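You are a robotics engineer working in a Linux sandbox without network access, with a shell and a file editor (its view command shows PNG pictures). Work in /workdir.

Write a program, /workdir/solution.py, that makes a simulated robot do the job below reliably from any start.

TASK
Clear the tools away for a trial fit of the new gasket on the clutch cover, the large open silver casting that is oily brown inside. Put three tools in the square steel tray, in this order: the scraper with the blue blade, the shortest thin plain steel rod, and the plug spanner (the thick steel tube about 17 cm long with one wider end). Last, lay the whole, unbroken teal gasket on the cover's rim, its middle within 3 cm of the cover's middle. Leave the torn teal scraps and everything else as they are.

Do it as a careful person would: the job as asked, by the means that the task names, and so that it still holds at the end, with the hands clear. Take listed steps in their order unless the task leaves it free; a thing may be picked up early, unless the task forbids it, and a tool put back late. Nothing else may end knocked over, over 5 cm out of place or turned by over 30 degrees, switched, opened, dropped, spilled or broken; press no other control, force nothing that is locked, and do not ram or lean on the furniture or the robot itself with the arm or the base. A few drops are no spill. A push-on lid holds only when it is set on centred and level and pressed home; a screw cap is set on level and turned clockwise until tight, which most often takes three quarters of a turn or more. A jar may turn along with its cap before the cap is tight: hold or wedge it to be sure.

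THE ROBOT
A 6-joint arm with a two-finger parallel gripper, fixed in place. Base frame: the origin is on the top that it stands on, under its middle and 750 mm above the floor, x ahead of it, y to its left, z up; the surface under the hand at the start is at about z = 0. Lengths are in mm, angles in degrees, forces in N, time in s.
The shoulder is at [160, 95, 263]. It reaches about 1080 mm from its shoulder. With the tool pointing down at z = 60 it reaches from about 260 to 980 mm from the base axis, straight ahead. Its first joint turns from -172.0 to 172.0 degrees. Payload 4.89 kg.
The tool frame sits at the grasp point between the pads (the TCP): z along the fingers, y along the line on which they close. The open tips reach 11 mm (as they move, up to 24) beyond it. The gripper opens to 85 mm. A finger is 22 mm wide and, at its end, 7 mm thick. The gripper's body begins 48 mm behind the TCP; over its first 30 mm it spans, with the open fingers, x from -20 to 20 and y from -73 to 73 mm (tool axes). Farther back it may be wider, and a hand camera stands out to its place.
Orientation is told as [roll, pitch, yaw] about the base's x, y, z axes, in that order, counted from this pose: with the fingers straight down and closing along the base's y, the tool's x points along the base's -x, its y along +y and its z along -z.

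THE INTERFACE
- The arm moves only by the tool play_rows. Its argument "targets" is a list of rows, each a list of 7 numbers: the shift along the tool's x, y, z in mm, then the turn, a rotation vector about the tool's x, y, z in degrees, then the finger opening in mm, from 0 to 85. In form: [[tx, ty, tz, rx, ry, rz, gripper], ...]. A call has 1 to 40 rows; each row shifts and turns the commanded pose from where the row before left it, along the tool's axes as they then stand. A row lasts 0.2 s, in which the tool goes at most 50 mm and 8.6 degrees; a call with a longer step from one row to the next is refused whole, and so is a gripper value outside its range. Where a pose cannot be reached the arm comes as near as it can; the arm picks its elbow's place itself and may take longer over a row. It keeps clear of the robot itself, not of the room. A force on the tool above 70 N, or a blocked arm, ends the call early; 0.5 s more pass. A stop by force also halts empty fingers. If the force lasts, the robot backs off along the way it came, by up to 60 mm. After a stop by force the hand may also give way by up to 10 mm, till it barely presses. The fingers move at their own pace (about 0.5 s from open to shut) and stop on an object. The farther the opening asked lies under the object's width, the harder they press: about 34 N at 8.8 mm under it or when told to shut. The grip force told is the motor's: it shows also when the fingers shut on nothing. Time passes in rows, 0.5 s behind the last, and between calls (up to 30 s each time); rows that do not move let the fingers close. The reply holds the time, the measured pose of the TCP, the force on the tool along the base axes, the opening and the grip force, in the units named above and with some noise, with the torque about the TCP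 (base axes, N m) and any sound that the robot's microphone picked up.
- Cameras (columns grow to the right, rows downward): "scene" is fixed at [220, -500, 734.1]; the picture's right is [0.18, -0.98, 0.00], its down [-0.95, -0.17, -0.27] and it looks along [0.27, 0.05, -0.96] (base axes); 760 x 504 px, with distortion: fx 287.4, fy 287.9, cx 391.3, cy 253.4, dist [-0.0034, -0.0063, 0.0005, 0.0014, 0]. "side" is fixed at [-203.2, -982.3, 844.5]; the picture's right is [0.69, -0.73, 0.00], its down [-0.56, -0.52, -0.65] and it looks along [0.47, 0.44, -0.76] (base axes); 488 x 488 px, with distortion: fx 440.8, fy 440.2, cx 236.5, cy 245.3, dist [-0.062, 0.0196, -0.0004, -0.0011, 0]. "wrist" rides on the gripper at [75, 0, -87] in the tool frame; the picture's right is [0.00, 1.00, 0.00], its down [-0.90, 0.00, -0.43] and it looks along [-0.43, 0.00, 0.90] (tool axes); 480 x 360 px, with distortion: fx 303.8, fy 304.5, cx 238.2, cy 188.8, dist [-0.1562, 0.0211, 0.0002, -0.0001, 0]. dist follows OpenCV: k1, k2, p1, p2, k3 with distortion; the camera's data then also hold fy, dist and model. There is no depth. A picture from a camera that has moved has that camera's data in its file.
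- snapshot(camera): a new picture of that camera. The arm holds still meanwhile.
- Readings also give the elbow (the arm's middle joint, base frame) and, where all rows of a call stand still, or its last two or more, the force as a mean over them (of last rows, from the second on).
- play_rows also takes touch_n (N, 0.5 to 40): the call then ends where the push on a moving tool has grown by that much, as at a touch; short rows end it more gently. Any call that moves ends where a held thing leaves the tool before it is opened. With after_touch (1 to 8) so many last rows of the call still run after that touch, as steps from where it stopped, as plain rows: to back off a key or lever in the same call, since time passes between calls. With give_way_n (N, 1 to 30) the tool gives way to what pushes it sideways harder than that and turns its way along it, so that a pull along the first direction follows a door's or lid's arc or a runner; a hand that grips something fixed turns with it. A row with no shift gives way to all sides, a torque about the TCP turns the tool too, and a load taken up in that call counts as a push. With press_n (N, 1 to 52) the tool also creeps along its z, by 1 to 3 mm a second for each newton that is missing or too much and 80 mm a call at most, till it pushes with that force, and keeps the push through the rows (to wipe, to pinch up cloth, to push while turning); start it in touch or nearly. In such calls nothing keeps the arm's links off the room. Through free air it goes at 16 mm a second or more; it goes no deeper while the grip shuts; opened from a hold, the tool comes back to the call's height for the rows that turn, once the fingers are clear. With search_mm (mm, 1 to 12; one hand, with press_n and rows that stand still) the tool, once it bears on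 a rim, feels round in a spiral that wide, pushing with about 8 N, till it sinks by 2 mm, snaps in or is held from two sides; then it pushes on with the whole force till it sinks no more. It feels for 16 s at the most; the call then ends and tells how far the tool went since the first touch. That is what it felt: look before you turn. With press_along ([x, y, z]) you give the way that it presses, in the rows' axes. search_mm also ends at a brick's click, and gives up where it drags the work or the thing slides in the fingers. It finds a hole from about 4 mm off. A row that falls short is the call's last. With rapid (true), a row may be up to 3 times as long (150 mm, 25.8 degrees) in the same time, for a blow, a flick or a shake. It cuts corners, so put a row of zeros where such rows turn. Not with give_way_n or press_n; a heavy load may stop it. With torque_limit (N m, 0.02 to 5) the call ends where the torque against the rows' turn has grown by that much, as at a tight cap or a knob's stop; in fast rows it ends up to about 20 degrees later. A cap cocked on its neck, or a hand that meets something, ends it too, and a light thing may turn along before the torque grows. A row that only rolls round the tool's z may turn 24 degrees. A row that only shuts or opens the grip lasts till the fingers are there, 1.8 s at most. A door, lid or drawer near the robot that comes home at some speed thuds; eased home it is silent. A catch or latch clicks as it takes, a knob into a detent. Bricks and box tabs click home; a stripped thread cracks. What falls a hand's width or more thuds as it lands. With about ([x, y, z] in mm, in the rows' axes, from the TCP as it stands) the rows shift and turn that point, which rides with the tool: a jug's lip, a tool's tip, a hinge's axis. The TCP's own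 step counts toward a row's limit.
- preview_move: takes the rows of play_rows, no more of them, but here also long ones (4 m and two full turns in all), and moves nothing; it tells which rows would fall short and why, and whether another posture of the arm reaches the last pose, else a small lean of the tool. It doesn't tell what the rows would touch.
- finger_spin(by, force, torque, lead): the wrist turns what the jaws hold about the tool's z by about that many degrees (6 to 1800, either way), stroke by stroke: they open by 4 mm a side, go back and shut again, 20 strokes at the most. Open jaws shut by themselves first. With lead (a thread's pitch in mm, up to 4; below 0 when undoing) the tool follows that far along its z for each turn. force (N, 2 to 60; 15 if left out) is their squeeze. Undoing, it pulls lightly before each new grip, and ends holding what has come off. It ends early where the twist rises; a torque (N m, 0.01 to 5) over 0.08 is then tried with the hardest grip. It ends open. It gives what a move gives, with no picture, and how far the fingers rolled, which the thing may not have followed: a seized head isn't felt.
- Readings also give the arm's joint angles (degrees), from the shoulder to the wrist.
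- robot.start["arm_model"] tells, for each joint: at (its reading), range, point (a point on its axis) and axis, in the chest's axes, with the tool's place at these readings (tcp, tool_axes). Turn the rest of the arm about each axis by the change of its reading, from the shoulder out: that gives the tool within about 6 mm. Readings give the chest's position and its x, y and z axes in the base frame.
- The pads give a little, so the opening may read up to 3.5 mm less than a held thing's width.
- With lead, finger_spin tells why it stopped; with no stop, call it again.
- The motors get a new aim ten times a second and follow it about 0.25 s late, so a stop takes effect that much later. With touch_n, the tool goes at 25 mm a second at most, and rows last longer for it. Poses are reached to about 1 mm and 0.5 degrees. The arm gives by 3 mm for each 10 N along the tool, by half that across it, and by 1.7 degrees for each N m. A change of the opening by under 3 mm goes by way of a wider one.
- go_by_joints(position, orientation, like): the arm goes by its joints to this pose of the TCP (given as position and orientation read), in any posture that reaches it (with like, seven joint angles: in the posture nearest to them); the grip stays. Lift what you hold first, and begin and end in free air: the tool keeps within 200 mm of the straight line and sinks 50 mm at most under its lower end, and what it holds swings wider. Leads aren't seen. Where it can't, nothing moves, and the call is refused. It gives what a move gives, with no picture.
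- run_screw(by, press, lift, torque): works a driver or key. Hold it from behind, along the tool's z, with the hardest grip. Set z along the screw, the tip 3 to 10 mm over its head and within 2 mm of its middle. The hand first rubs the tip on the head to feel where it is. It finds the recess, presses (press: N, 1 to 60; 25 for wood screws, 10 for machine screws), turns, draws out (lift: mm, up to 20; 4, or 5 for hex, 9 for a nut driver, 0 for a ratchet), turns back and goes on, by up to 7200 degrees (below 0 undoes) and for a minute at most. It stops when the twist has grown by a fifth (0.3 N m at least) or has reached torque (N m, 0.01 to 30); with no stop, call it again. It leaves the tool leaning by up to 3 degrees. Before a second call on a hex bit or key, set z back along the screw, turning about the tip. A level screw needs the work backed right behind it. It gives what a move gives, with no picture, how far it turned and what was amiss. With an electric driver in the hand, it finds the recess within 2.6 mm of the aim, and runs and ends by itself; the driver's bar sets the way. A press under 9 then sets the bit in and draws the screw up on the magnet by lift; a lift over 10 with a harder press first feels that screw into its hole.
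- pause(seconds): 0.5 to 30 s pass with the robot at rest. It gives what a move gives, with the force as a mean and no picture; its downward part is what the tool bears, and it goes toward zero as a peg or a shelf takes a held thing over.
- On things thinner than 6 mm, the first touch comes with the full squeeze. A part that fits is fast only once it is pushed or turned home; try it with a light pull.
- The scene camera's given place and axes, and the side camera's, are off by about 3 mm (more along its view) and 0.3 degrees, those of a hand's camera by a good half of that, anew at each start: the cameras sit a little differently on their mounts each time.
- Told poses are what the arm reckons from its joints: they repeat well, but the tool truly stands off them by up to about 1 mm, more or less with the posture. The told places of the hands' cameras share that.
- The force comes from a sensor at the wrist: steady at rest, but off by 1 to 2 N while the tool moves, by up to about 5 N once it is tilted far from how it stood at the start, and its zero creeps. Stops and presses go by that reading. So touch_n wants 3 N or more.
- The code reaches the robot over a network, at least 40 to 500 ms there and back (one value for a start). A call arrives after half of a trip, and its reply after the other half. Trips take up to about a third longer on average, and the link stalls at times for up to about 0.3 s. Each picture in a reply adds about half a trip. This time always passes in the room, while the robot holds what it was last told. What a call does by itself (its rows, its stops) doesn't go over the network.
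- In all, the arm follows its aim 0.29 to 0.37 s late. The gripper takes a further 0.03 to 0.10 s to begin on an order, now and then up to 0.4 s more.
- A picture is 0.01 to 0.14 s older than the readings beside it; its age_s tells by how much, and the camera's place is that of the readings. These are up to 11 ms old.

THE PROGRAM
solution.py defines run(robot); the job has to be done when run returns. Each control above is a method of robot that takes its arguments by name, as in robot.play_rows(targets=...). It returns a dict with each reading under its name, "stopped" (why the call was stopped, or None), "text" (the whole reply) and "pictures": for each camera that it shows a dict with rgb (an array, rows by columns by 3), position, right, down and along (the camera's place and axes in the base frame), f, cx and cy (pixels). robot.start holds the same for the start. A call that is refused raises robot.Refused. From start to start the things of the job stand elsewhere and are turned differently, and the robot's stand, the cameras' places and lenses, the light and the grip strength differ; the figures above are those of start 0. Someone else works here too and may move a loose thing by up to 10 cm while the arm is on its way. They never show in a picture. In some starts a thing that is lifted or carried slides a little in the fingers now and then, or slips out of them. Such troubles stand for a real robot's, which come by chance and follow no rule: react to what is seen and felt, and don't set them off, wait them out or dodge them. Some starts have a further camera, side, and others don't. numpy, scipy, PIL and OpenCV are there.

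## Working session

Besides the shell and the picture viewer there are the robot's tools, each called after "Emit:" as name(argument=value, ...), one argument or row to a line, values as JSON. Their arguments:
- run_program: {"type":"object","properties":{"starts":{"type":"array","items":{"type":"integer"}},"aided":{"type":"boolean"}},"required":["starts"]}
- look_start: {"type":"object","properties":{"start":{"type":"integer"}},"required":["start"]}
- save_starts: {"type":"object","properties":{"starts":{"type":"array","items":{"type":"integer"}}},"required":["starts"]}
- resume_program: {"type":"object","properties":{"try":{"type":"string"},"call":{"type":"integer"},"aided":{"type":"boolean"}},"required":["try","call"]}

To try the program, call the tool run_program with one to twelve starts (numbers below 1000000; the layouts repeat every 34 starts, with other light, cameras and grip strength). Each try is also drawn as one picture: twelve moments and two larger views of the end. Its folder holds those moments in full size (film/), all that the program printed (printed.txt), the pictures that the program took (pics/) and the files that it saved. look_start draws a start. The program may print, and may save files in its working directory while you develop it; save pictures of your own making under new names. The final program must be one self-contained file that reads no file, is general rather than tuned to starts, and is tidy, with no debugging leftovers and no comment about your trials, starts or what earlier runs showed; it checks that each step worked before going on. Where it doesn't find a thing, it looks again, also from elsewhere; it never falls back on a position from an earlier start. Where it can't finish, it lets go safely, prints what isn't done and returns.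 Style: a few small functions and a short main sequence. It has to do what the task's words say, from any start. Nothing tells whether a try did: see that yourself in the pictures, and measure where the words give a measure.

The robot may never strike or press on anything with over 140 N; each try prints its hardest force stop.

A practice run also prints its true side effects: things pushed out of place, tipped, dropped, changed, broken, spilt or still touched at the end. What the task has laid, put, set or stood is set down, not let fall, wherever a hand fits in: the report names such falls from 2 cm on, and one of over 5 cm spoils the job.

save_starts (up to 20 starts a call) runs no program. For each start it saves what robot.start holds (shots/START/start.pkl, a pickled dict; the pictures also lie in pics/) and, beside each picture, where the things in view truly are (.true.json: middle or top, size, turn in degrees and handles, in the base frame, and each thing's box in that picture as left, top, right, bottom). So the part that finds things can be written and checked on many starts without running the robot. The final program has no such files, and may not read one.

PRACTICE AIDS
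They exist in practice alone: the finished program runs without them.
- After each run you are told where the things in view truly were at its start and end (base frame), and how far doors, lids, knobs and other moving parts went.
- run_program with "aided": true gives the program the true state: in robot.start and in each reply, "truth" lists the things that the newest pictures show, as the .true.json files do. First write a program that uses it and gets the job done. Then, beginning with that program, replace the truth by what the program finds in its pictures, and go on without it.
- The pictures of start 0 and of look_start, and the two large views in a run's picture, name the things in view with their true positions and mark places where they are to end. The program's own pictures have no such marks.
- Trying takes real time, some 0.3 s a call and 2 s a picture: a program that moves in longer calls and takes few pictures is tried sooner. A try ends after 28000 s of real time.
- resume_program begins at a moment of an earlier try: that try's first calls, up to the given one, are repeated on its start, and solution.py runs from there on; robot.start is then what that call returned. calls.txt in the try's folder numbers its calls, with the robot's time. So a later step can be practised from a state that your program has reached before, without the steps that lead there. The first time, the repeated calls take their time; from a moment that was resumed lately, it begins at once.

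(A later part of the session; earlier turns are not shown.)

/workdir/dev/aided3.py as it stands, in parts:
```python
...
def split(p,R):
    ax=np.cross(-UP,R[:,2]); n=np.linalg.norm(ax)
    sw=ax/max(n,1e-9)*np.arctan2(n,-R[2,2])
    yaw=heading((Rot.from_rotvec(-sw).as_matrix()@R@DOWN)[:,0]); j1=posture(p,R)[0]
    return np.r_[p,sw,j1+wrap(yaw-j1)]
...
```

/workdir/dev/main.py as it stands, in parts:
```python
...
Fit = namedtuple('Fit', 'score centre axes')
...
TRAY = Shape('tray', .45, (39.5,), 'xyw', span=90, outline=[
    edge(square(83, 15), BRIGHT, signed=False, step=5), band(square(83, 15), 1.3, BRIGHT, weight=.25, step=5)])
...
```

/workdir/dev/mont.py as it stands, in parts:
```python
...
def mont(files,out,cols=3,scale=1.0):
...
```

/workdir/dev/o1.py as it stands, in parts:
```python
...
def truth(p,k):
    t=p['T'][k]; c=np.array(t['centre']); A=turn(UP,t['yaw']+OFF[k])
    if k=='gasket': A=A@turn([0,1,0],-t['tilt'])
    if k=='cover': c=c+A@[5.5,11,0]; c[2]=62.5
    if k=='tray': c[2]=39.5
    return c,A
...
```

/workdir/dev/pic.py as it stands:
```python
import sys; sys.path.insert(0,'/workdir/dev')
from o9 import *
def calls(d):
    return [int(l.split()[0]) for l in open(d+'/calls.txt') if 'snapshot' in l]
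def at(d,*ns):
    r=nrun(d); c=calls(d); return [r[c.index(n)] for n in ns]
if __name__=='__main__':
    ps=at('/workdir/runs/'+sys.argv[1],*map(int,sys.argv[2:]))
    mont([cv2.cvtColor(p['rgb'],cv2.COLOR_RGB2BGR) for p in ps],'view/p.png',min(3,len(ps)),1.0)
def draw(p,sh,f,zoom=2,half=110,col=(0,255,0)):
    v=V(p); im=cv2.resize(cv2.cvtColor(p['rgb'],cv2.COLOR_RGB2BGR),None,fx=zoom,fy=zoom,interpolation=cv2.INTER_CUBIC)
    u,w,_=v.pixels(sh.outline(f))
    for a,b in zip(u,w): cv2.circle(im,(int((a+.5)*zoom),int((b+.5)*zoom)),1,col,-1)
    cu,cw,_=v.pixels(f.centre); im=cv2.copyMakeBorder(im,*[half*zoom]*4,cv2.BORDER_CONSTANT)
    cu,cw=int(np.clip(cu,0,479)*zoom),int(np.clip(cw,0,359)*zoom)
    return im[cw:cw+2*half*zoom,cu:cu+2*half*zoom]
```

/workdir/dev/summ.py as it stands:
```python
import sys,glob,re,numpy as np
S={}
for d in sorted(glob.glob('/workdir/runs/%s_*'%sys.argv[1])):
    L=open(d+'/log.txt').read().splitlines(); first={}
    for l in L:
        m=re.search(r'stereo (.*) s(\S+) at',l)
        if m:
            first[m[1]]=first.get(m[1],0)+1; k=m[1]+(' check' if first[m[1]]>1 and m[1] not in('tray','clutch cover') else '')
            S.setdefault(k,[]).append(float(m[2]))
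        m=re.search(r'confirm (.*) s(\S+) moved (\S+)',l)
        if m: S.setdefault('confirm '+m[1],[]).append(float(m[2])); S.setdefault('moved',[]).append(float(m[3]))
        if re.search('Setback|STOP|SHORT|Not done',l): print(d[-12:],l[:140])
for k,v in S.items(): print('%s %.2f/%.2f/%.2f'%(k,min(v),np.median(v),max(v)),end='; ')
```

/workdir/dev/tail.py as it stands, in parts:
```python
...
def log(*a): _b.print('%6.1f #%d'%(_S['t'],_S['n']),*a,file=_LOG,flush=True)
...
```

Emit:
run_program(
  starts=[102,106,110,114,118,122,125,129,133,139],
  aided=true,
)

```text
start 102: the program ran to its end; ended at 279 s after 124 calls; force stops 0; side effects: none; picture: runs/019_start102/film.png
truly, at the start (base frame, mm): blue plastic scraper middle [380.0, -229.0, 73.0], turned -45.0 degrees; steel soaking tray middle [235.0, -895.0, 20.0], turned 1.0 degrees; short steel bar middle [436.0, -165.0, 24.0], turned -49.0 degrees; long plug spanner middle [561.0, -521.0, 10.0], turned -45.0 degrees; new cover gasket middle [53.0, -493.0, 43.0], turned -45.0 degrees; clutch cover middle [418.0, -182.0, 31.0], turned -45.0 degrees; rubber mallet middle [57.0, -481.0, 29.0], turned -45.0 degrees; small nut middle [255.0, -533.0, 3.0], turned -35.0 degrees; gasket scrap middle [203.0, -207.0, 1.0], turned -45.0 degrees
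truly, at the end (base frame, mm): blue plastic scraper middle [229.0, -894.0, 15.0], turned -43.0 degrees; steel soaking tray middle [235.0, -895.0, 20.0], turned 1.0 degrees; short steel bar middle [256.0, -870.0, 9.0], turned -71.0 degrees; long plug spanner middle [265.0, -900.0, 21.0], turned -31.0 degrees; new cover gasket middle [429.0, -178.0, 63.0], turned -44.0 degrees; clutch cover middle [418.0, -183.0, 31.0], turned -45.0 degrees; folding footrest middle [569.0, -158.0, 303.0], turned to -0.0 degrees (shut 0.0, open 80.0); rear brake pedal middle [621.0, -282.0, 264.0], turned to -0.0 degrees (shut 0.0, open 11.0); clutch release lever middle [405.0, -50.0, 31.0], turned to -0.0 degrees (shut 0.0, open 35.0); gasket scrap middle [203.0, -207.0, 1.0], turned -45.0 degrees; black breather cover middle [221.0, -64.0, 10.0], turned -45.0 degrees; clutch hub middle [401.0, -378.0, 16.0], turned -45.0 degrees; torn gasket strip middle [324.0, 29.0, 1.0], turned -45.0 degrees
truly, parts that move: folding footrest turns from 0 (shut) to 80 (open) degrees: -0 at the start, -0 to -0 on the way, -0 at the end; rear brake pedal turns from 0 (shut) to 11 (open) degrees: -0 at the start, -0 to -0 on the way, -0 at the end; clutch release lever turns from 0 (shut) to 35 (open) degrees: -0 at the start, -0 to -0 on the way, -0 at the end; rear wheel turns from 0 (shut) to 360 (open) degrees: 0 at the start, 0 to 0 on the way, 0 at the end
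Done: put the scraper in the tray
Done: put the short rod in the tray
Done: put the plug spanner in the tray
Done: lay the gasket on the cover

start 106: the program ran to its end; ended at 262 s after 124 calls; force stops 0; side effects: none; picture: runs/019_start106/film.png
truly, at the start (base frame, mm): blue plastic scraper middle [416.0, -264.0, 73.0], turned -45.0 degrees; steel soaking tray middle [237.0, -903.0, 20.0], turned -146.0 degrees; short steel bar middle [471.0, -200.0, 24.0], turned -49.0 degrees; long plug spanner middle [597.0, -556.0, 10.0], turned -45.0 degrees; new cover gasket middle [88.0, -528.0, 43.0], turned -45.0 degrees; clutch cover middle [454.0, -218.0, 31.0], turned -45.0 degrees; folding footrest middle [604.0, -193.0, 303.0], turned to -0.0 degrees (shut 0.0, open 80.0); rear brake pedal middle [656.0, -317.0, 264.0], turned to -0.0 degrees (shut 0.0, open 11.0); clutch release lever middle [440.0, -85.0, 31.0], turned to -0.0 degrees (shut 0.0, open 35.0); clutch hub middle [436.0, -413.0, 16.0], turned -45.0 degrees; black breather cover middle [256.0, -99.0, 10.0], turned -45.0 degrees; dried mud crumb middle [697.0, -225.0, 4.0], turned -45.0 degrees; torn gasket strip middle [359.0, -7.0, 1.0], turned -45.0 degrees; gasket scrap middle [239.0, -242.0, 1.0], turned -45.0 degrees; yellow oil pump gear middle [855.0, -335.0, 278.0], turned to 0.0 degrees (shut 0.0, open 360.0); orange drain basin middle [813.0, -246.0, 43.0], turned -45.0 degrees
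truly, at the end (base frame, mm): blue plastic scraper middle [243.0, -896.0, 15.0], turned -101.0 degrees; steel soaking tray middle [237.0, -903.0, 20.0], turned -146.0 degrees; short steel bar middle [202.0, -894.0, 9.0], turned -128.0 degrees; long plug spanner middle [221.0, -914.0, 26.0], turned 74.0 degrees; new cover gasket middle [465.0, -213.0, 63.0], turned -45.0 degrees; clutch cover middle [454.0, -218.0, 31.0], turned -45.0 degrees; folding footrest middle [604.0, -193.0, 303.0], turned to -0.0 degrees (shut 0.0, open 80.0); rear brake pedal middle [656.0, -317.0, 264.0], turned to -0.0 degrees (shut 0.0, open 11.0); clutch release lever middle [440.0, -85.0, 31.0], turned to -0.0 degrees (shut 0.0, open 35.0); gasket scrap middle [239.0, -242.0, 1.0], turned -45.0 degrees; black breather cover middle [256.0, -99.0, 10.0], turned -45.0 degrees; clutch hub middle [436.0, -413.0, 16.0], turned -45.0 degrees; torn gasket strip middle [359.0, -7.0, 1.0], turned -45.0 degrees
truly, parts that move: folding footrest turns from 0 (shut) to 80 (open) degrees: -0 at the start, -0 to -0 on the way, -0 at the end; rear brake pedal turns from 0 (shut) to 11 (open) degrees: -0 at the start, -0 to -0 on the way, -0 at the end; clutch release lever turns from 0 (shut) to 35 (open) degrees: -0 at the start, -0 to -0 on the way, -0 at the end; yellow oil pump gear turns from 0 (shut) to 360 (open) degrees: 0 at the start, 0 to 0 on the way, 0 at the end; rear wheel turns from 0 (shut) to 360 (open) degrees: 0 at the start, 0 to 0 on the way, 0 at the end
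Done: put the scraper in the tray
Done: put the short rod in the tray
Done: put the plug spanner in the tray
Done: lay the gasket on the cover

start 110: the program ran to its end; ended at 289 s after 124 calls; force stops 0; side effects: none; picture: runs/019_start110/film.png
truly, at the start (base frame, mm): blue plastic scraper middle [451.0, -229.0, 73.0], turned -45.0 degrees; steel soaking tray middle [256.0, -817.0, 20.0], turned -106.0 degrees; short steel bar middle [507.0, -164.0, 24.0], turned -49.0 degrees; long plug spanner middle [632.0, -521.0, 10.0], turned -45.0 degrees; new cover gasket middle [124.0, -493.0, 43.0], turned -45.0 degrees; clutch cover middle [489.0, -182.0, 31.0], turned -45.0 degrees; rear brake pedal middle [691.0, -282.0, 264.0], turned to -0.0 degrees (shut 0.0, open 11.0); folding footrest middle [639.0, -157.0, 303.0], turned to -0.0 degrees (shut 0.0, open 80.0); clutch hub middle [471.0, -377.0, 16.0], turned -45.0 degrees; dried mud crumb middle [709.0, -341.0, 3.0], turned 5.0 degrees; dried mud crumb middle [733.0, -190.0, 4.0], turned -45.0 degrees; T-handle socket wrench middle [610.0, -478.0, 7.0], turned -45.0 degrees; thin gasket shred middle [672.0, -453.0, 1.0], turned -45.0 degrees; clutch release lever middle [476.0, -50.0, 31.0], turned to -0.0 degrees (shut 0.0, open 35.0); orange drain basin middle [848.0, -211.0, 43.0], turned -45.0 degrees; torn gasket strip middle [726.0, -455.0, 1.0], turned -45.0 degrees
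truly, at the end (base frame, mm): blue plastic scraper middle [249.0, -818.0, 15.0], turned -58.0 degrees; steel soaking tray middle [256.0, -817.0, 20.0], turned -106.0 degrees; short steel bar middle [281.0, -799.0, 9.0], turned -82.0 degrees; long plug spanner middle [274.0, -823.0, 32.0], turned -47.0 degrees; new cover gasket middle [498.0, -176.0, 63.0], turned -45.0 degrees; clutch cover middle [489.0, -182.0, 31.0], turned -45.0 degrees; folding footrest middle [639.0, -157.0, 303.0], turned to -0.0 degrees (shut 0.0, open 80.0); rear brake pedal middle [691.0, -282.0, 264.0], turned to -0.0 degrees (shut 0.0, open 11.0); clutch release lever middle [476.0, -50.0, 31.0], turned to -0.0 degrees (shut 0.0, open 35.0); gasket scrap middle [274.0, -207.0, 1.0], turned -45.0 degrees; black breather cover middle [292.0, -63.0, 10.0], turned -45.0 degrees; clutch hub middle [471.0, -377.0, 16.0], turned -45.0 degrees; torn gasket strip middle [394.0, 29.0, 1.0], turned -45.0 degrees
truly, parts that move: rear brake pedal turns from 0 (shut) to 11 (open) degrees: -0 at the start, -0 to -0 on the way, -0 at the end; folding footrest turns from 0 (shut) to 80 (open) degrees: -0 at the start, -0 to -0 on the way, -0 at the end; clutch release lever turns from 0 (shut) to 35 (open) degrees: -0 at the start, -0 to -0 on the way, -0 at the end
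Done: put the scraper in the tray
Done: put the short rod in the tray
Done: put the plug spanner in the tray
Done: lay the gasket on the cover

start 114: the program ran to its end; ended at 278 s after 124 calls; force stops 0; side effects: none; picture: runs/019_start114/film.png
truly, at the start (base frame, mm): blue plastic scraper middle [416.0, -194.0, 73.0], turned -45.0 degrees; steel soaking tray middle [237.0, -818.0, 20.0], turned 84.0 degrees; short steel bar middle [471.0, -129.0, 24.0], turned -49.0 degrees; long plug spanner middle [597.0, -485.0, 10.0], turned -45.0 degrees; new cover gasket middle [88.0, -457.0, 43.0], turned -45.0 degrees; clutch cover middle [454.0, -147.0, 31.0], turned -45.0 degrees; rubber mallet middle [92.0, -445.0, 29.0], turned -45.0 degrees; small nut middle [291.0, -497.0, 3.0], turned -35.0 degrees; gasket scrap middle [239.0, -171.0, 1.0], turned -45.0 degrees; clutch hub middle [436.0, -342.0, 16.0], turned -45.0 degrees
truly, at the end (base frame, mm): blue plastic scraper middle [230.0, -817.0, 15.0], turned -49.0 degrees; steel soaking tray middle [237.0, -818.0, 20.0], turned 84.0 degrees; short steel bar middle [262.0, -794.0, 9.0], turned -79.0 degrees; long plug spanner middle [264.0, -826.0, 24.0], turned -34.0 degrees; new cover gasket middle [463.0, -139.0, 63.0], turned -45.0 degrees; clutch cover middle [454.0, -147.0, 31.0], turned -45.0 degrees; folding footrest middle [604.0, -122.0, 303.0], turned to -0.0 degrees (shut 0.0, open 80.0); rear brake pedal middle [656.0, -246.0, 264.0], turned to -0.0 degrees (shut 0.0, open 11.0); clutch release lever middle [440.0, -14.0, 31.0], turned to -0.0 degrees (shut 0.0, open 35.0); gasket scrap middle [239.0, -171.0, 1.0], turned -45.0 degrees; black breather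 cover middle [256.0, -28.0, 10.0], turned -45.0 degrees; clutch hub middle [436.0, -342.0, 16.0], turned -45.0 degrees; torn gasket strip middle [359.0, 64.0, 1.0], turned -45.0 degrees
truly, parts that move: folding footrest turns from 0 (shut) to 80 (open) degrees: -0 at the start, -0 to -0 on the way, -0 at the end; rear brake pedal turns from 0 (shut) to 11 (open) degrees: -0 at the start, -0 to -0 on the way, -0 at the end; clutch release lever turns from 0 (shut) to 35 (open) degrees: -0 at the start, -0 to -0 on the way, -0 at the end; yellow oil pump gear turns from 0 (shut) to 360 (open) degrees: 0 at the start, 0 to 0 on the way, 0 at the end
Done: put the scraper in the tray
Done: put the short rod in the tray
Done: put the plug spanner in the tray
Done: lay the gasket on the cover

start 118: the program ran to its end; ended at 264 s after 124 calls; force stops 0; side effects: none; picture: runs/019_start118/film.png
truly, at the start (base frame, mm): blue plastic scraper middle [451.0, -229.0, 73.0], turned -45.0 degrees; steel soaking tray middle [357.0, -969.0, 20.0], turned 105.0 degrees; short steel bar middle [507.0, -164.0, 24.0], turned -49.0 degrees; long plug spanner middle [632.0, -521.0, 10.0], turned -45.0 degrees; new cover gasket middle [124.0, -493.0, 43.0], turned -45.0 degrees; clutch cover middle [489.0, -182.0, 31.0], turned -45.0 degrees; folding footrest middle [639.0, -157.0, 303.0], turned to -0.0 degrees (shut 0.0, open 80.0); clutch release lever middle [476.0, -50.0, 31.0], turned to -0.0 degrees (shut 0.0, open 35.0); rear brake pedal middle [691.0, -282.0, 264.0], turned to -0.0 degrees (shut 0.0, open 11.0); torn gasket strip middle [394.0, 29.0, 1.0], turned -45.0 degrees; dried mud crumb middle [733.0, -190.0, 4.0], turned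 -45.0 degrees; black breather cover middle [292.0, -63.0, 10.0], turned -45.0 degrees; orange drain basin middle [848.0, -211.0, 43.0], turned -45.0 degrees; rear wheel middle [624.0, 301.0, 322.0], turned to 0.0 degrees (shut 0.0, open 360.0); dried mud crumb middle [709.0, -341.0, 3.0], turned 5.0 degrees; clutch hub middle [471.0, -377.0, 16.0], turned -45.0 degrees
truly, at the end (base frame, mm): blue plastic scraper middle [348.0, -968.0, 15.0], turned -29.0 degrees; steel soaking tray middle [357.0, -969.0, 20.0], turned 105.0 degrees; short steel bar middle [372.0, -939.0, 9.0], turned -57.0 degrees; long plug spanner middle [383.0, -967.0, 23.0], turned -13.0 degrees; new cover gasket middle [501.0, -176.0, 63.0], turned -43.0 degrees; clutch cover middle [489.0, -182.0, 31.0], turned -45.0 degrees; folding footrest middle [639.0, -157.0, 303.0], turned to -0.0 degrees (shut 0.0, open 80.0); rear brake pedal middle [691.0, -282.0, 264.0], turned to -0.0 degrees (shut 0.0, open 11.0); clutch release lever middle [476.0, -50.0, 31.0], turned to -0.0 degrees (shut 0.0, open 35.0); gasket scrap middle [274.0, -207.0, 1.0], turned -45.0 degrees; black breather cover middle [292.0, -63.0, 10.0], turned -45.0 degrees; clutch hub middle [471.0, -377.0, 16.0], turned -45.0 degrees; torn gasket strip middle [394.0, 29.0, 1.0], turned -45.0 degrees
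truly, parts that move: folding footrest turns from 0 (shut) to 80 (open) degrees: -0 at the start, -0 to -0 on the way, -0 at the end; clutch release lever turns from 0 (shut) to 35 (open) degrees: -0 at the start, -0 to -0 on the way, -0 at the end; rear brake pedal turns from 0 (shut) to 11 (open) degrees: -0 at the start, -0 to -0 on the way, -0 at the end; rear wheel turns from 0 (shut) to 360 (open) degrees: 0 at the start, 0 to 0 on the way, 0 at the end; yellow oil pump gear turns from 0 (shut) to 360 (open) degrees: 0 at the start, 0 to 0 on the way, 0 at the end
Done: put the scraper in the tray
Done: put the short rod in the tray
Done: put the plug spanner in the tray
Done: lay the gasket on the cover

start 122: the program ran to its end; ended at 267 s after 124 calls; force stops 0; side effects: none; picture: runs/019_start122/film.png
truly, at the start (base frame, mm): blue plastic scraper middle [451.0, -229.0, 73.0], turned -45.0 degrees; steel soaking tray middle [280.0, -844.0, 20.0], turned 85.0 degrees; short steel bar middle [507.0, -164.0, 24.0], turned -49.0 degrees; long plug spanner middle [632.0, -521.0, 10.0], turned -45.0 degrees; new cover gasket middle [124.0, -493.0, 43.0], turned -45.0 degrees; clutch cover middle [489.0, -182.0, 31.0], turned -45.0 degrees; small nut middle [326.0, -533.0, 3.0], turned -35.0 degrees; rubber mallet middle [127.0, -481.0, 29.0], turned -45.0 degrees; socket extension bar middle [454.0, -603.0, 13.0], turned -45.0 degrees; clutch hub middle [471.0, -377.0, 16.0], turned -45.0 degrees; used clutch spring middle [542.0, -698.0, 20.0], turned -45.0 degrees; used clutch spring middle [519.0, -718.0, 12.0], turned -78.0 degrees; steel socket middle [572.0, -669.0, 14.0], turned -118.0 degrees; used clutch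 spring middle [523.0, -737.0, 12.0], turned -78.0 degrees; gasket scrap middle [274.0, -207.0, 1.0], turned -45.0 degrees; used clutch spring middle [527.0, -756.0, 12.0], turned -78.0 degrees
truly, at the end (base frame, mm): blue plastic scraper middle [272.0, -843.0, 15.0], turned -50.0 degrees; steel soaking tray middle [281.0, -845.0, 20.0], turned 85.0 degrees; short steel bar middle [303.0, -821.0, 9.0], turned -77.0 degrees; long plug spanner middle [307.0, -855.0, 21.0], turned 143.0 degrees; new cover gasket middle [500.0, -177.0, 63.0], turned -45.0 degrees; clutch cover middle [489.0, -182.0, 31.0], turned -45.0 degrees; folding footrest middle [639.0, -157.0, 303.0], turned to -0.0 degrees (shut 0.0, open 80.0); rear brake pedal middle [691.0, -282.0, 264.0], turned to -0.0 degrees (shut 0.0, open 11.0); clutch release lever middle [476.0, -50.0, 31.0], turned to -0.0 degrees (shut 0.0, open 35.0); gasket scrap middle [274.0, -207.0, 1.0], turned -45.0 degrees; black breather cover middle [292.0, -63.0, 10.0], turned -45.0 degrees; clutch hub middle [471.0, -377.0, 16.0], turned -45.0 degrees; torn gasket strip middle [394.0, 29.0, 1.0], turned -45.0 degrees
truly, parts that move: folding footrest turns from 0 (shut) to 80 (open) degrees: -0 at the start, -0 to -0 on the way, -0 at the end; clutch release lever turns from 0 (shut) to 35 (open) degrees: -0 at the start, -0 to -0 on the way, -0 at the end; rear brake pedal turns from 0 (shut) to 11 (open) degrees: -0 at the start, -0 to -0 on the way, -0 at the end; yellow oil pump gear turns from 0 (shut) to 360 (open) degrees: 0 at the start, 0 to 0 on the way, 0 at the end
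Done: put the scraper in the tray
Done: put the short rod in the tray
Done: put the plug spanner in the tray
Done: lay the gasket on the cover

start 125: the program ran to its end; ended at 261 s after 124 calls; force stops 0; side effects: none; picture: runs/019_start125/film.png
truly, at the start (base frame, mm): blue plastic scraper middle [415.0, -265.0, 73.0], turned -45.0 degrees; steel soaking tray middle [308.0, -1016.0, 20.0], turned 16.0 degrees; short steel bar middle [471.0, -200.0, 24.0], turned -49.0 degrees; long plug spanner middle [597.0, -556.0, 10.0], turned -45.0 degrees; new cover gasket middle [88.0, -528.0, 43.0], turned -45.0 degrees; clutch cover middle [454.0, -218.0, 31.0], turned -45.0 degrees; folding footrest middle [604.0, -193.0, 303.0], turned to -0.0 degrees (shut 0.0, open 80.0); rear brake pedal middle [656.0, -317.0, 264.0], turned to -0.0 degrees (shut 0.0, open 11.0); clutch hub middle [436.0, -413.0, 16.0], turned -45.0 degrees; clutch release lever middle [440.0, -85.0, 31.0], turned to -0.0 degrees (shut 0.0, open 35.0); gasket scrap middle [239.0, -242.0, 1.0], turned -45.0 degrees; T-handle socket wrench middle [574.0, -514.0, 7.0], turned -45.0 degrees; dried mud crumb middle [697.0, -225.0, 4.0], turned -45.0 degrees; thin gasket shred middle [636.0, -488.0, 1.0], turned -45.0 degrees; yellow oil pump gear middle [855.0, -335.0, 278.0], turned to 0.0 degrees (shut 0.0, open 360.0); black breather cover middle [256.0, -99.0, 10.0], turned -45.0 degrees
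truly, at the end (base frame, mm): blue plastic scraper middle [309.0, -1010.0, 15.0], turned -123.0 degrees; steel soaking tray middle [305.0, -1013.0, 20.0], turned 17.0 degrees; short steel bar middle [276.0, -994.0, 9.0], turned -147.0 degrees; long plug spanner middle [281.0, -1021.0, 27.0], turned 55.0 degrees; new cover gasket middle [465.0, -212.0, 63.0], turned -45.0 degrees; clutch cover middle [454.0, -218.0, 31.0], turned -45.0 degrees; folding footrest middle [604.0, -193.0, 303.0], turned to -0.0 degrees (shut 0.0, open 80.0); rear brake pedal middle [656.0, -317.0, 264.0], turned to -0.0 degrees (shut 0.0, open 11.0); clutch release lever middle [440.0, -85.0, 31.0], turned to -0.0 degrees (shut 0.0, open 35.0); gasket scrap middle [239.0, -242.0, 1.0], turned -45.0 degrees; black breather cover middle [256.0, -99.0, 10.0], turned -45.0 degrees; clutch hub middle [436.0, -413.0, 16.0], turned -45.0 degrees; torn gasket strip middle [359.0, -7.0, 1.0], turned -45.0 degrees
truly, parts that move: folding footrest turns from 0 (shut) to 80 (open) degrees: -0 at the start, -0 to -0 on the way, -0 at the end; rear brake pedal turns from 0 (shut) to 11 (open) degrees: -0 at the start, -0 to -0 on the way, -0 at the end; clutch release lever turns from 0 (shut) to 35 (open) degrees: -0 at the start, -0 to -0 on the way, -0 at the end; yellow oil pump gear turns from 0 (shut) to 360 (open) degrees: 0 at the start, 0 to 0 on the way, 0 at the end; rear wheel turns from 0 (shut) to 360 (open) degrees: 0 at the start, 0 to 0 on the way, 0 at the end
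Done: put the scraper in the tray
Done: put the short rod in the tray
Done: put the plug spanner in the tray
Done: lay the gasket on the cover

start 129: the program ran to its end; ended at 248 s after 124 calls; force stops 0; side effects: none; picture: runs/019_start129/film.png
truly, at the start (base frame, mm): blue plastic scraper middle [416.0, -264.0, 73.0], turned -45.0 degrees; steel soaking tray middle [310.0, -980.0, 20.0], turned -150.0 degrees; short steel bar middle [471.0, -200.0, 24.0], turned -49.0 degrees; long plug spanner middle [597.0, -556.0, 10.0], turned -45.0 degrees; new cover gasket middle [88.0, -528.0, 43.0], turned -45.0 degrees; clutch cover middle [454.0, -218.0, 31.0], turned -45.0 degrees; folding footrest middle [604.0, -193.0, 303.0], turned to -0.0 degrees (shut 0.0, open 80.0); rear brake pedal middle [656.0, -317.0, 264.0], turned to -0.0 degrees (shut 0.0, open 11.0); clutch release lever middle [440.0, -85.0, 31.0], turned to -0.0 degrees (shut 0.0, open 35.0); torn gasket strip middle [359.0, -7.0, 1.0], turned -45.0 degrees; black breather cover middle [256.0, -99.0, 10.0], turned -45.0 degrees; rear wheel middle [589.0, 265.0, 322.0], turned to 0.0 degrees (shut 0.0, open 360.0); gasket scrap middle [239.0, -242.0, 1.0], turned -45.0 degrees; dried mud crumb middle [697.0, -225.0, 4.0], turned -45.0 degrees
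truly, at the end (base frame, mm): blue plastic scraper middle [315.0, -975.0, 15.0], turned -106.0 degrees; steel soaking tray middle [310.0, -980.0, 20.0], turned -150.0 degrees; short steel bar middle [275.0, -970.0, 9.0], turned -133.0 degrees; long plug spanner middle [292.0, -993.0, 26.0], turned 67.0 degrees; new cover gasket middle [466.0, -210.0, 63.0], turned -44.0 degrees; clutch cover middle [454.0, -217.0, 31.0], turned -45.0 degrees; folding footrest middle [604.0, -193.0, 303.0], turned to -0.0 degrees (shut 0.0, open 80.0); rear brake pedal middle [656.0, -317.0, 264.0], turned to -0.0 degrees (shut 0.0, open 11.0); clutch release lever middle [440.0, -85.0, 31.0], turned to -0.0 degrees (shut 0.0, open 35.0); gasket scrap middle [239.0, -242.0, 1.0], turned -45.0 degrees; black breather cover middle [256.0, -99.0, 10.0], turned -45.0 degrees; clutch hub middle [436.0, -413.0, 16.0], turned -45.0 degrees; torn gasket strip middle [359.0, -7.0, 1.0], turned -45.0 degrees
truly, parts that move: folding footrest turns from 0 (shut) to 80 (open) degrees: -0 at the start, -0 to -0 on the way, -0 at the end; rear brake pedal turns from 0 (shut) to 11 (open) degrees: -0 at the start, -0 to -0 on the way, -0 at the end; clutch release lever turns from 0 (shut) to 35 (open) degrees: -0 at the start, -0 to -0 on the way, -0 at the end; rear wheel turns from 0 (shut) to 360 (open) degrees: 0 at the start, 0 to 0 on the way, 0 at the end; yellow oil pump gear turns from 0 (shut) to 360 (open) degrees: 0 at the start, 0 to 0 on the way, 0 at the end
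Done: put the scraper in the tray
Done: put the short rod in the tray
Done: put the plug spanner in the tray
Done: lay the gasket on the cover

start 133: the program ran to its end; ended at 260 s after 124 calls; force stops 0; side effects: none; picture: runs/019_start133/film.png
truly, at the start (base frame, mm): blue plastic scraper middle [415.0, -194.0, 73.0], turned -45.0 degrees; steel soaking tray middle [362.0, -946.0, 20.0], turned 173.0 degrees; short steel bar middle [471.0, -129.0, 24.0], turned -49.0 degrees; long plug spanner middle [597.0, -486.0, 10.0], turned -45.0 degrees; new cover gasket middle [88.0, -457.0, 43.0], turned -45.0 degrees; clutch cover middle [454.0, -147.0, 31.0], turned -45.0 degrees; rubber mallet middle [92.0, -445.0, 29.0], turned -45.0 degrees; small nut middle [290.0, -497.0, 3.0], turned -35.0 degrees; clutch hub middle [436.0, -342.0, 16.0], turned -45.0 degrees; socket extension bar middle [418.0, -568.0, 13.0], turned -45.0 degrees; gasket scrap middle [239.0, -172.0, 1.0], turned -45.0 degrees; used clutch spring middle [507.0, -662.0, 20.0], turned -45.0 degrees; used clutch spring middle [483.0, -683.0, 12.0], turned -78.0 degrees; steel socket middle [537.0, -634.0, 14.0], turned -118.0 degrees; T-handle socket wrench middle [574.0, -443.0, 7.0], turned -45.0 degrees; rear brake pedal middle [656.0, -247.0, 264.0], turned to -0.0 degrees (shut 0.0, open 11.0)
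truly, at the end (base frame, mm): blue plastic scraper middle [356.0, -947.0, 15.0], turned -50.0 degrees; steel soaking tray middle [362.0, -947.0, 20.0], turned 173.0 degrees; short steel bar middle [387.0, -923.0, 9.0], turned -80.0 degrees; long plug spanner middle [387.0, -954.0, 24.0], turned -36.0 degrees; new cover gasket middle [464.0, -139.0, 63.0], turned -44.0 degrees; clutch cover middle [454.0, -147.0, 31.0], turned -45.0 degrees; folding footrest middle [604.0, -122.0, 303.0], turned to -0.0 degrees (shut 0.0, open 80.0); rear brake pedal middle [656.0, -247.0, 264.0], turned to -0.0 degrees (shut 0.0, open 11.0); clutch release lever middle [441.0, -15.0, 31.0], turned to -0.0 degrees (shut 0.0, open 35.0); gasket scrap middle [239.0, -172.0, 1.0], turned -45.0 degrees; black breather cover middle [256.0, -28.0, 10.0], turned -45.0 degrees; clutch hub middle [436.0, -342.0, 16.0], turned -45.0 degrees; torn gasket strip middle [359.0, 64.0, 1.0], turned -45.0 degrees
truly, parts that move: rear brake pedal turns from 0 (shut) to 11 (open) degrees: -0 at the start, -0 to -0 on the way, -0 at the end; folding footrest turns from 0 (shut) to 80 (open) degrees: -0 at the start, -0 to -0 on the way, -0 at the end; clutch release lever turns from 0 (shut) to 35 (open) degrees: -0 at the start, -0 to -0 on the way, -0 at the end
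Done: put the scraper in the tray
Done: put the short rod in the tray
Done: put the plug spanner in the tray
Done: lay the gasket on the cover

start 139: the program ran to its end; ended at 256 s after 124 calls; force stops 0; side effects: none; picture: runs/019_start139/film.png
truly, at the start (base frame, mm): blue plastic scraper middle [415.0, -265.0, 73.0], turned -45.0 degrees; steel soaking tray middle [232.0, -933.0, 20.0], turned 79.0 degrees; short steel bar middle [471.0, -200.0, 24.0], turned -49.0 degrees; long plug spanner middle [597.0, -556.0, 10.0], turned -45.0 degrees; new cover gasket middle [88.0, -528.0, 43.0], turned -45.0 degrees; clutch cover middle [454.0, -218.0, 31.0], turned -45.0 degrees; folding footrest middle [604.0, -193.0, 303.0], turned to -0.0 degrees (shut 0.0, open 80.0); rear brake pedal middle [656.0, -317.0, 264.0], turned to -0.0 degrees (shut 0.0, open 11.0); clutch release lever middle [440.0, -85.0, 31.0], turned to -0.0 degrees (shut 0.0, open 35.0); rear wheel middle [589.0, 265.0, 322.0], turned to 0.0 degrees (shut 0.0, open 360.0); dried mud crumb middle [697.0, -225.0, 4.0], turned -45.0 degrees; yellow oil pump gear middle [855.0, -335.0, 278.0], turned to 0.0 degrees (shut 0.0, open 360.0); orange drain basin middle [813.0, -247.0, 43.0], turned -45.0 degrees; torn gasket strip middle [359.0, -7.0, 1.0], turned -45.0 degrees; dried mud crumb middle [673.0, -376.0, 3.0], turned 5.0 degrees; black breather cover middle [256.0, -99.0, 10.0], turned -45.0 degrees
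truly, at the end (base frame, mm): blue plastic scraper middle [222.0, -928.0, 15.0], turned -57.0 degrees; steel soaking tray middle [231.0, -932.0, 20.0], turned 79.0 degrees; short steel bar middle [257.0, -912.0, 9.0], turned -84.0 degrees; long plug spanner middle [254.0, -941.0, 23.0], turned -40.0 degrees; new cover gasket middle [462.0, -211.0, 63.0], turned -45.0 degrees; clutch cover middle [454.0, -218.0, 31.0], turned -45.0 degrees; folding footrest middle [604.0, -193.0, 303.0], turned to -0.0 degrees (shut 0.0, open 80.0); rear brake pedal middle [656.0, -317.0, 264.0], turned to -0.0 degrees (shut 0.0, open 11.0); clutch release lever middle [440.0, -85.0, 31.0], turned to -0.0 degrees (shut 0.0, open 35.0); gasket scrap middle [239.0, -242.0, 1.0], turned -45.0 degrees; black breather cover middle [256.0, -99.0, 10.0], turned -45.0 degrees; clutch hub middle [436.0, -413.0, 16.0], turned -45.0 degrees; torn gasket strip middle [359.0, -7.0, 1.0], turned -45.0 degrees
truly, parts that move: folding footrest turns from 0 (shut) to 80 (open) degrees: -0 at the start, -0 to -0 on the way, -0 at the end; rear brake pedal turns from 0 (shut) to 11 (open) degrees: -0 at the start, -0 to -0 on the way, -0 at the end; clutch release lever turns from 0 (shut) to 35 (open) degrees: -0 at the start, -0 to -0 on the way, -0 at the end; rear wheel turns from 0 (shut) to 360 (open) degrees: 0 at the start, 0 to 0 on the way, 0 at the end; yellow oil pump gear turns from 0 (shut) to 360 (open) degrees: 0 at the start, 0 to 0 on the way, 0 at the end
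Done: put the scraper in the tray
Done: put the short rod in the tray
Done: put the plug spanner in the tray
Done: lay the gasket on the cover
```

```bash
cd /workdir && python3 dev/summ.py 019; echo; python3 - <<'E'
import sys; sys.path.insert(0,'/workdir/dev')
from pic import *
import re
ims=[]
for d in sorted(glob.glob('/workdir/runs/019_*')):
    n=[int(l.split('#')[1].split()[0]) for l in open(d+'/log.txt') if 'Done: put the plug' in l][0]
    p=at(d,n)[0]; c,A=truth(p,'tray')
    im=draw(p,TRAY,Fit(0,c,A),1,150); cv2.putText(im,d[-3:]+' z%d'%p['T']['spanner']['centre'][2],(3,14),0,.5,(0,255,255)); ims.append(im)
mont(ims,'view/p.png',5)
E
```

```text
019_start102  234.9 #107 SHORT [68.9, -422.8, 320.5] t: 234.9 position: [68.9, -422.8, 320.5] orientation: [-0.8, -7.8, -113.7] ft_force: [0.6, -0.5, -0.
tray 0.66/0.75/0.83; scraper 0.91/0.94/0.96; confirm scraper 0.93/0.94/0.96; moved 0.00/1.70/6.20; confirm tray 0.53/0.73/0.92; scraper check 0.88/0.92/0.94; clutch cover 0.95/0.96/0.96; short rod 0.72/0.77/0.79; confirm short rod 0.53/0.65/0.80; short rod check 0.73/0.81/0.94; plug spanner 0.91/0.94/0.94; confirm plug spanner 0.60/0.67/0.68; plug spanner check 0.42/0.56/0.69; gasket 0.95/0.96/0.97; confirm gasket 0.98/0.99/0.99; confirm clutch cover 0.70/0.77/0.82; gasket check 0.90/0.94/0.97; 
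```

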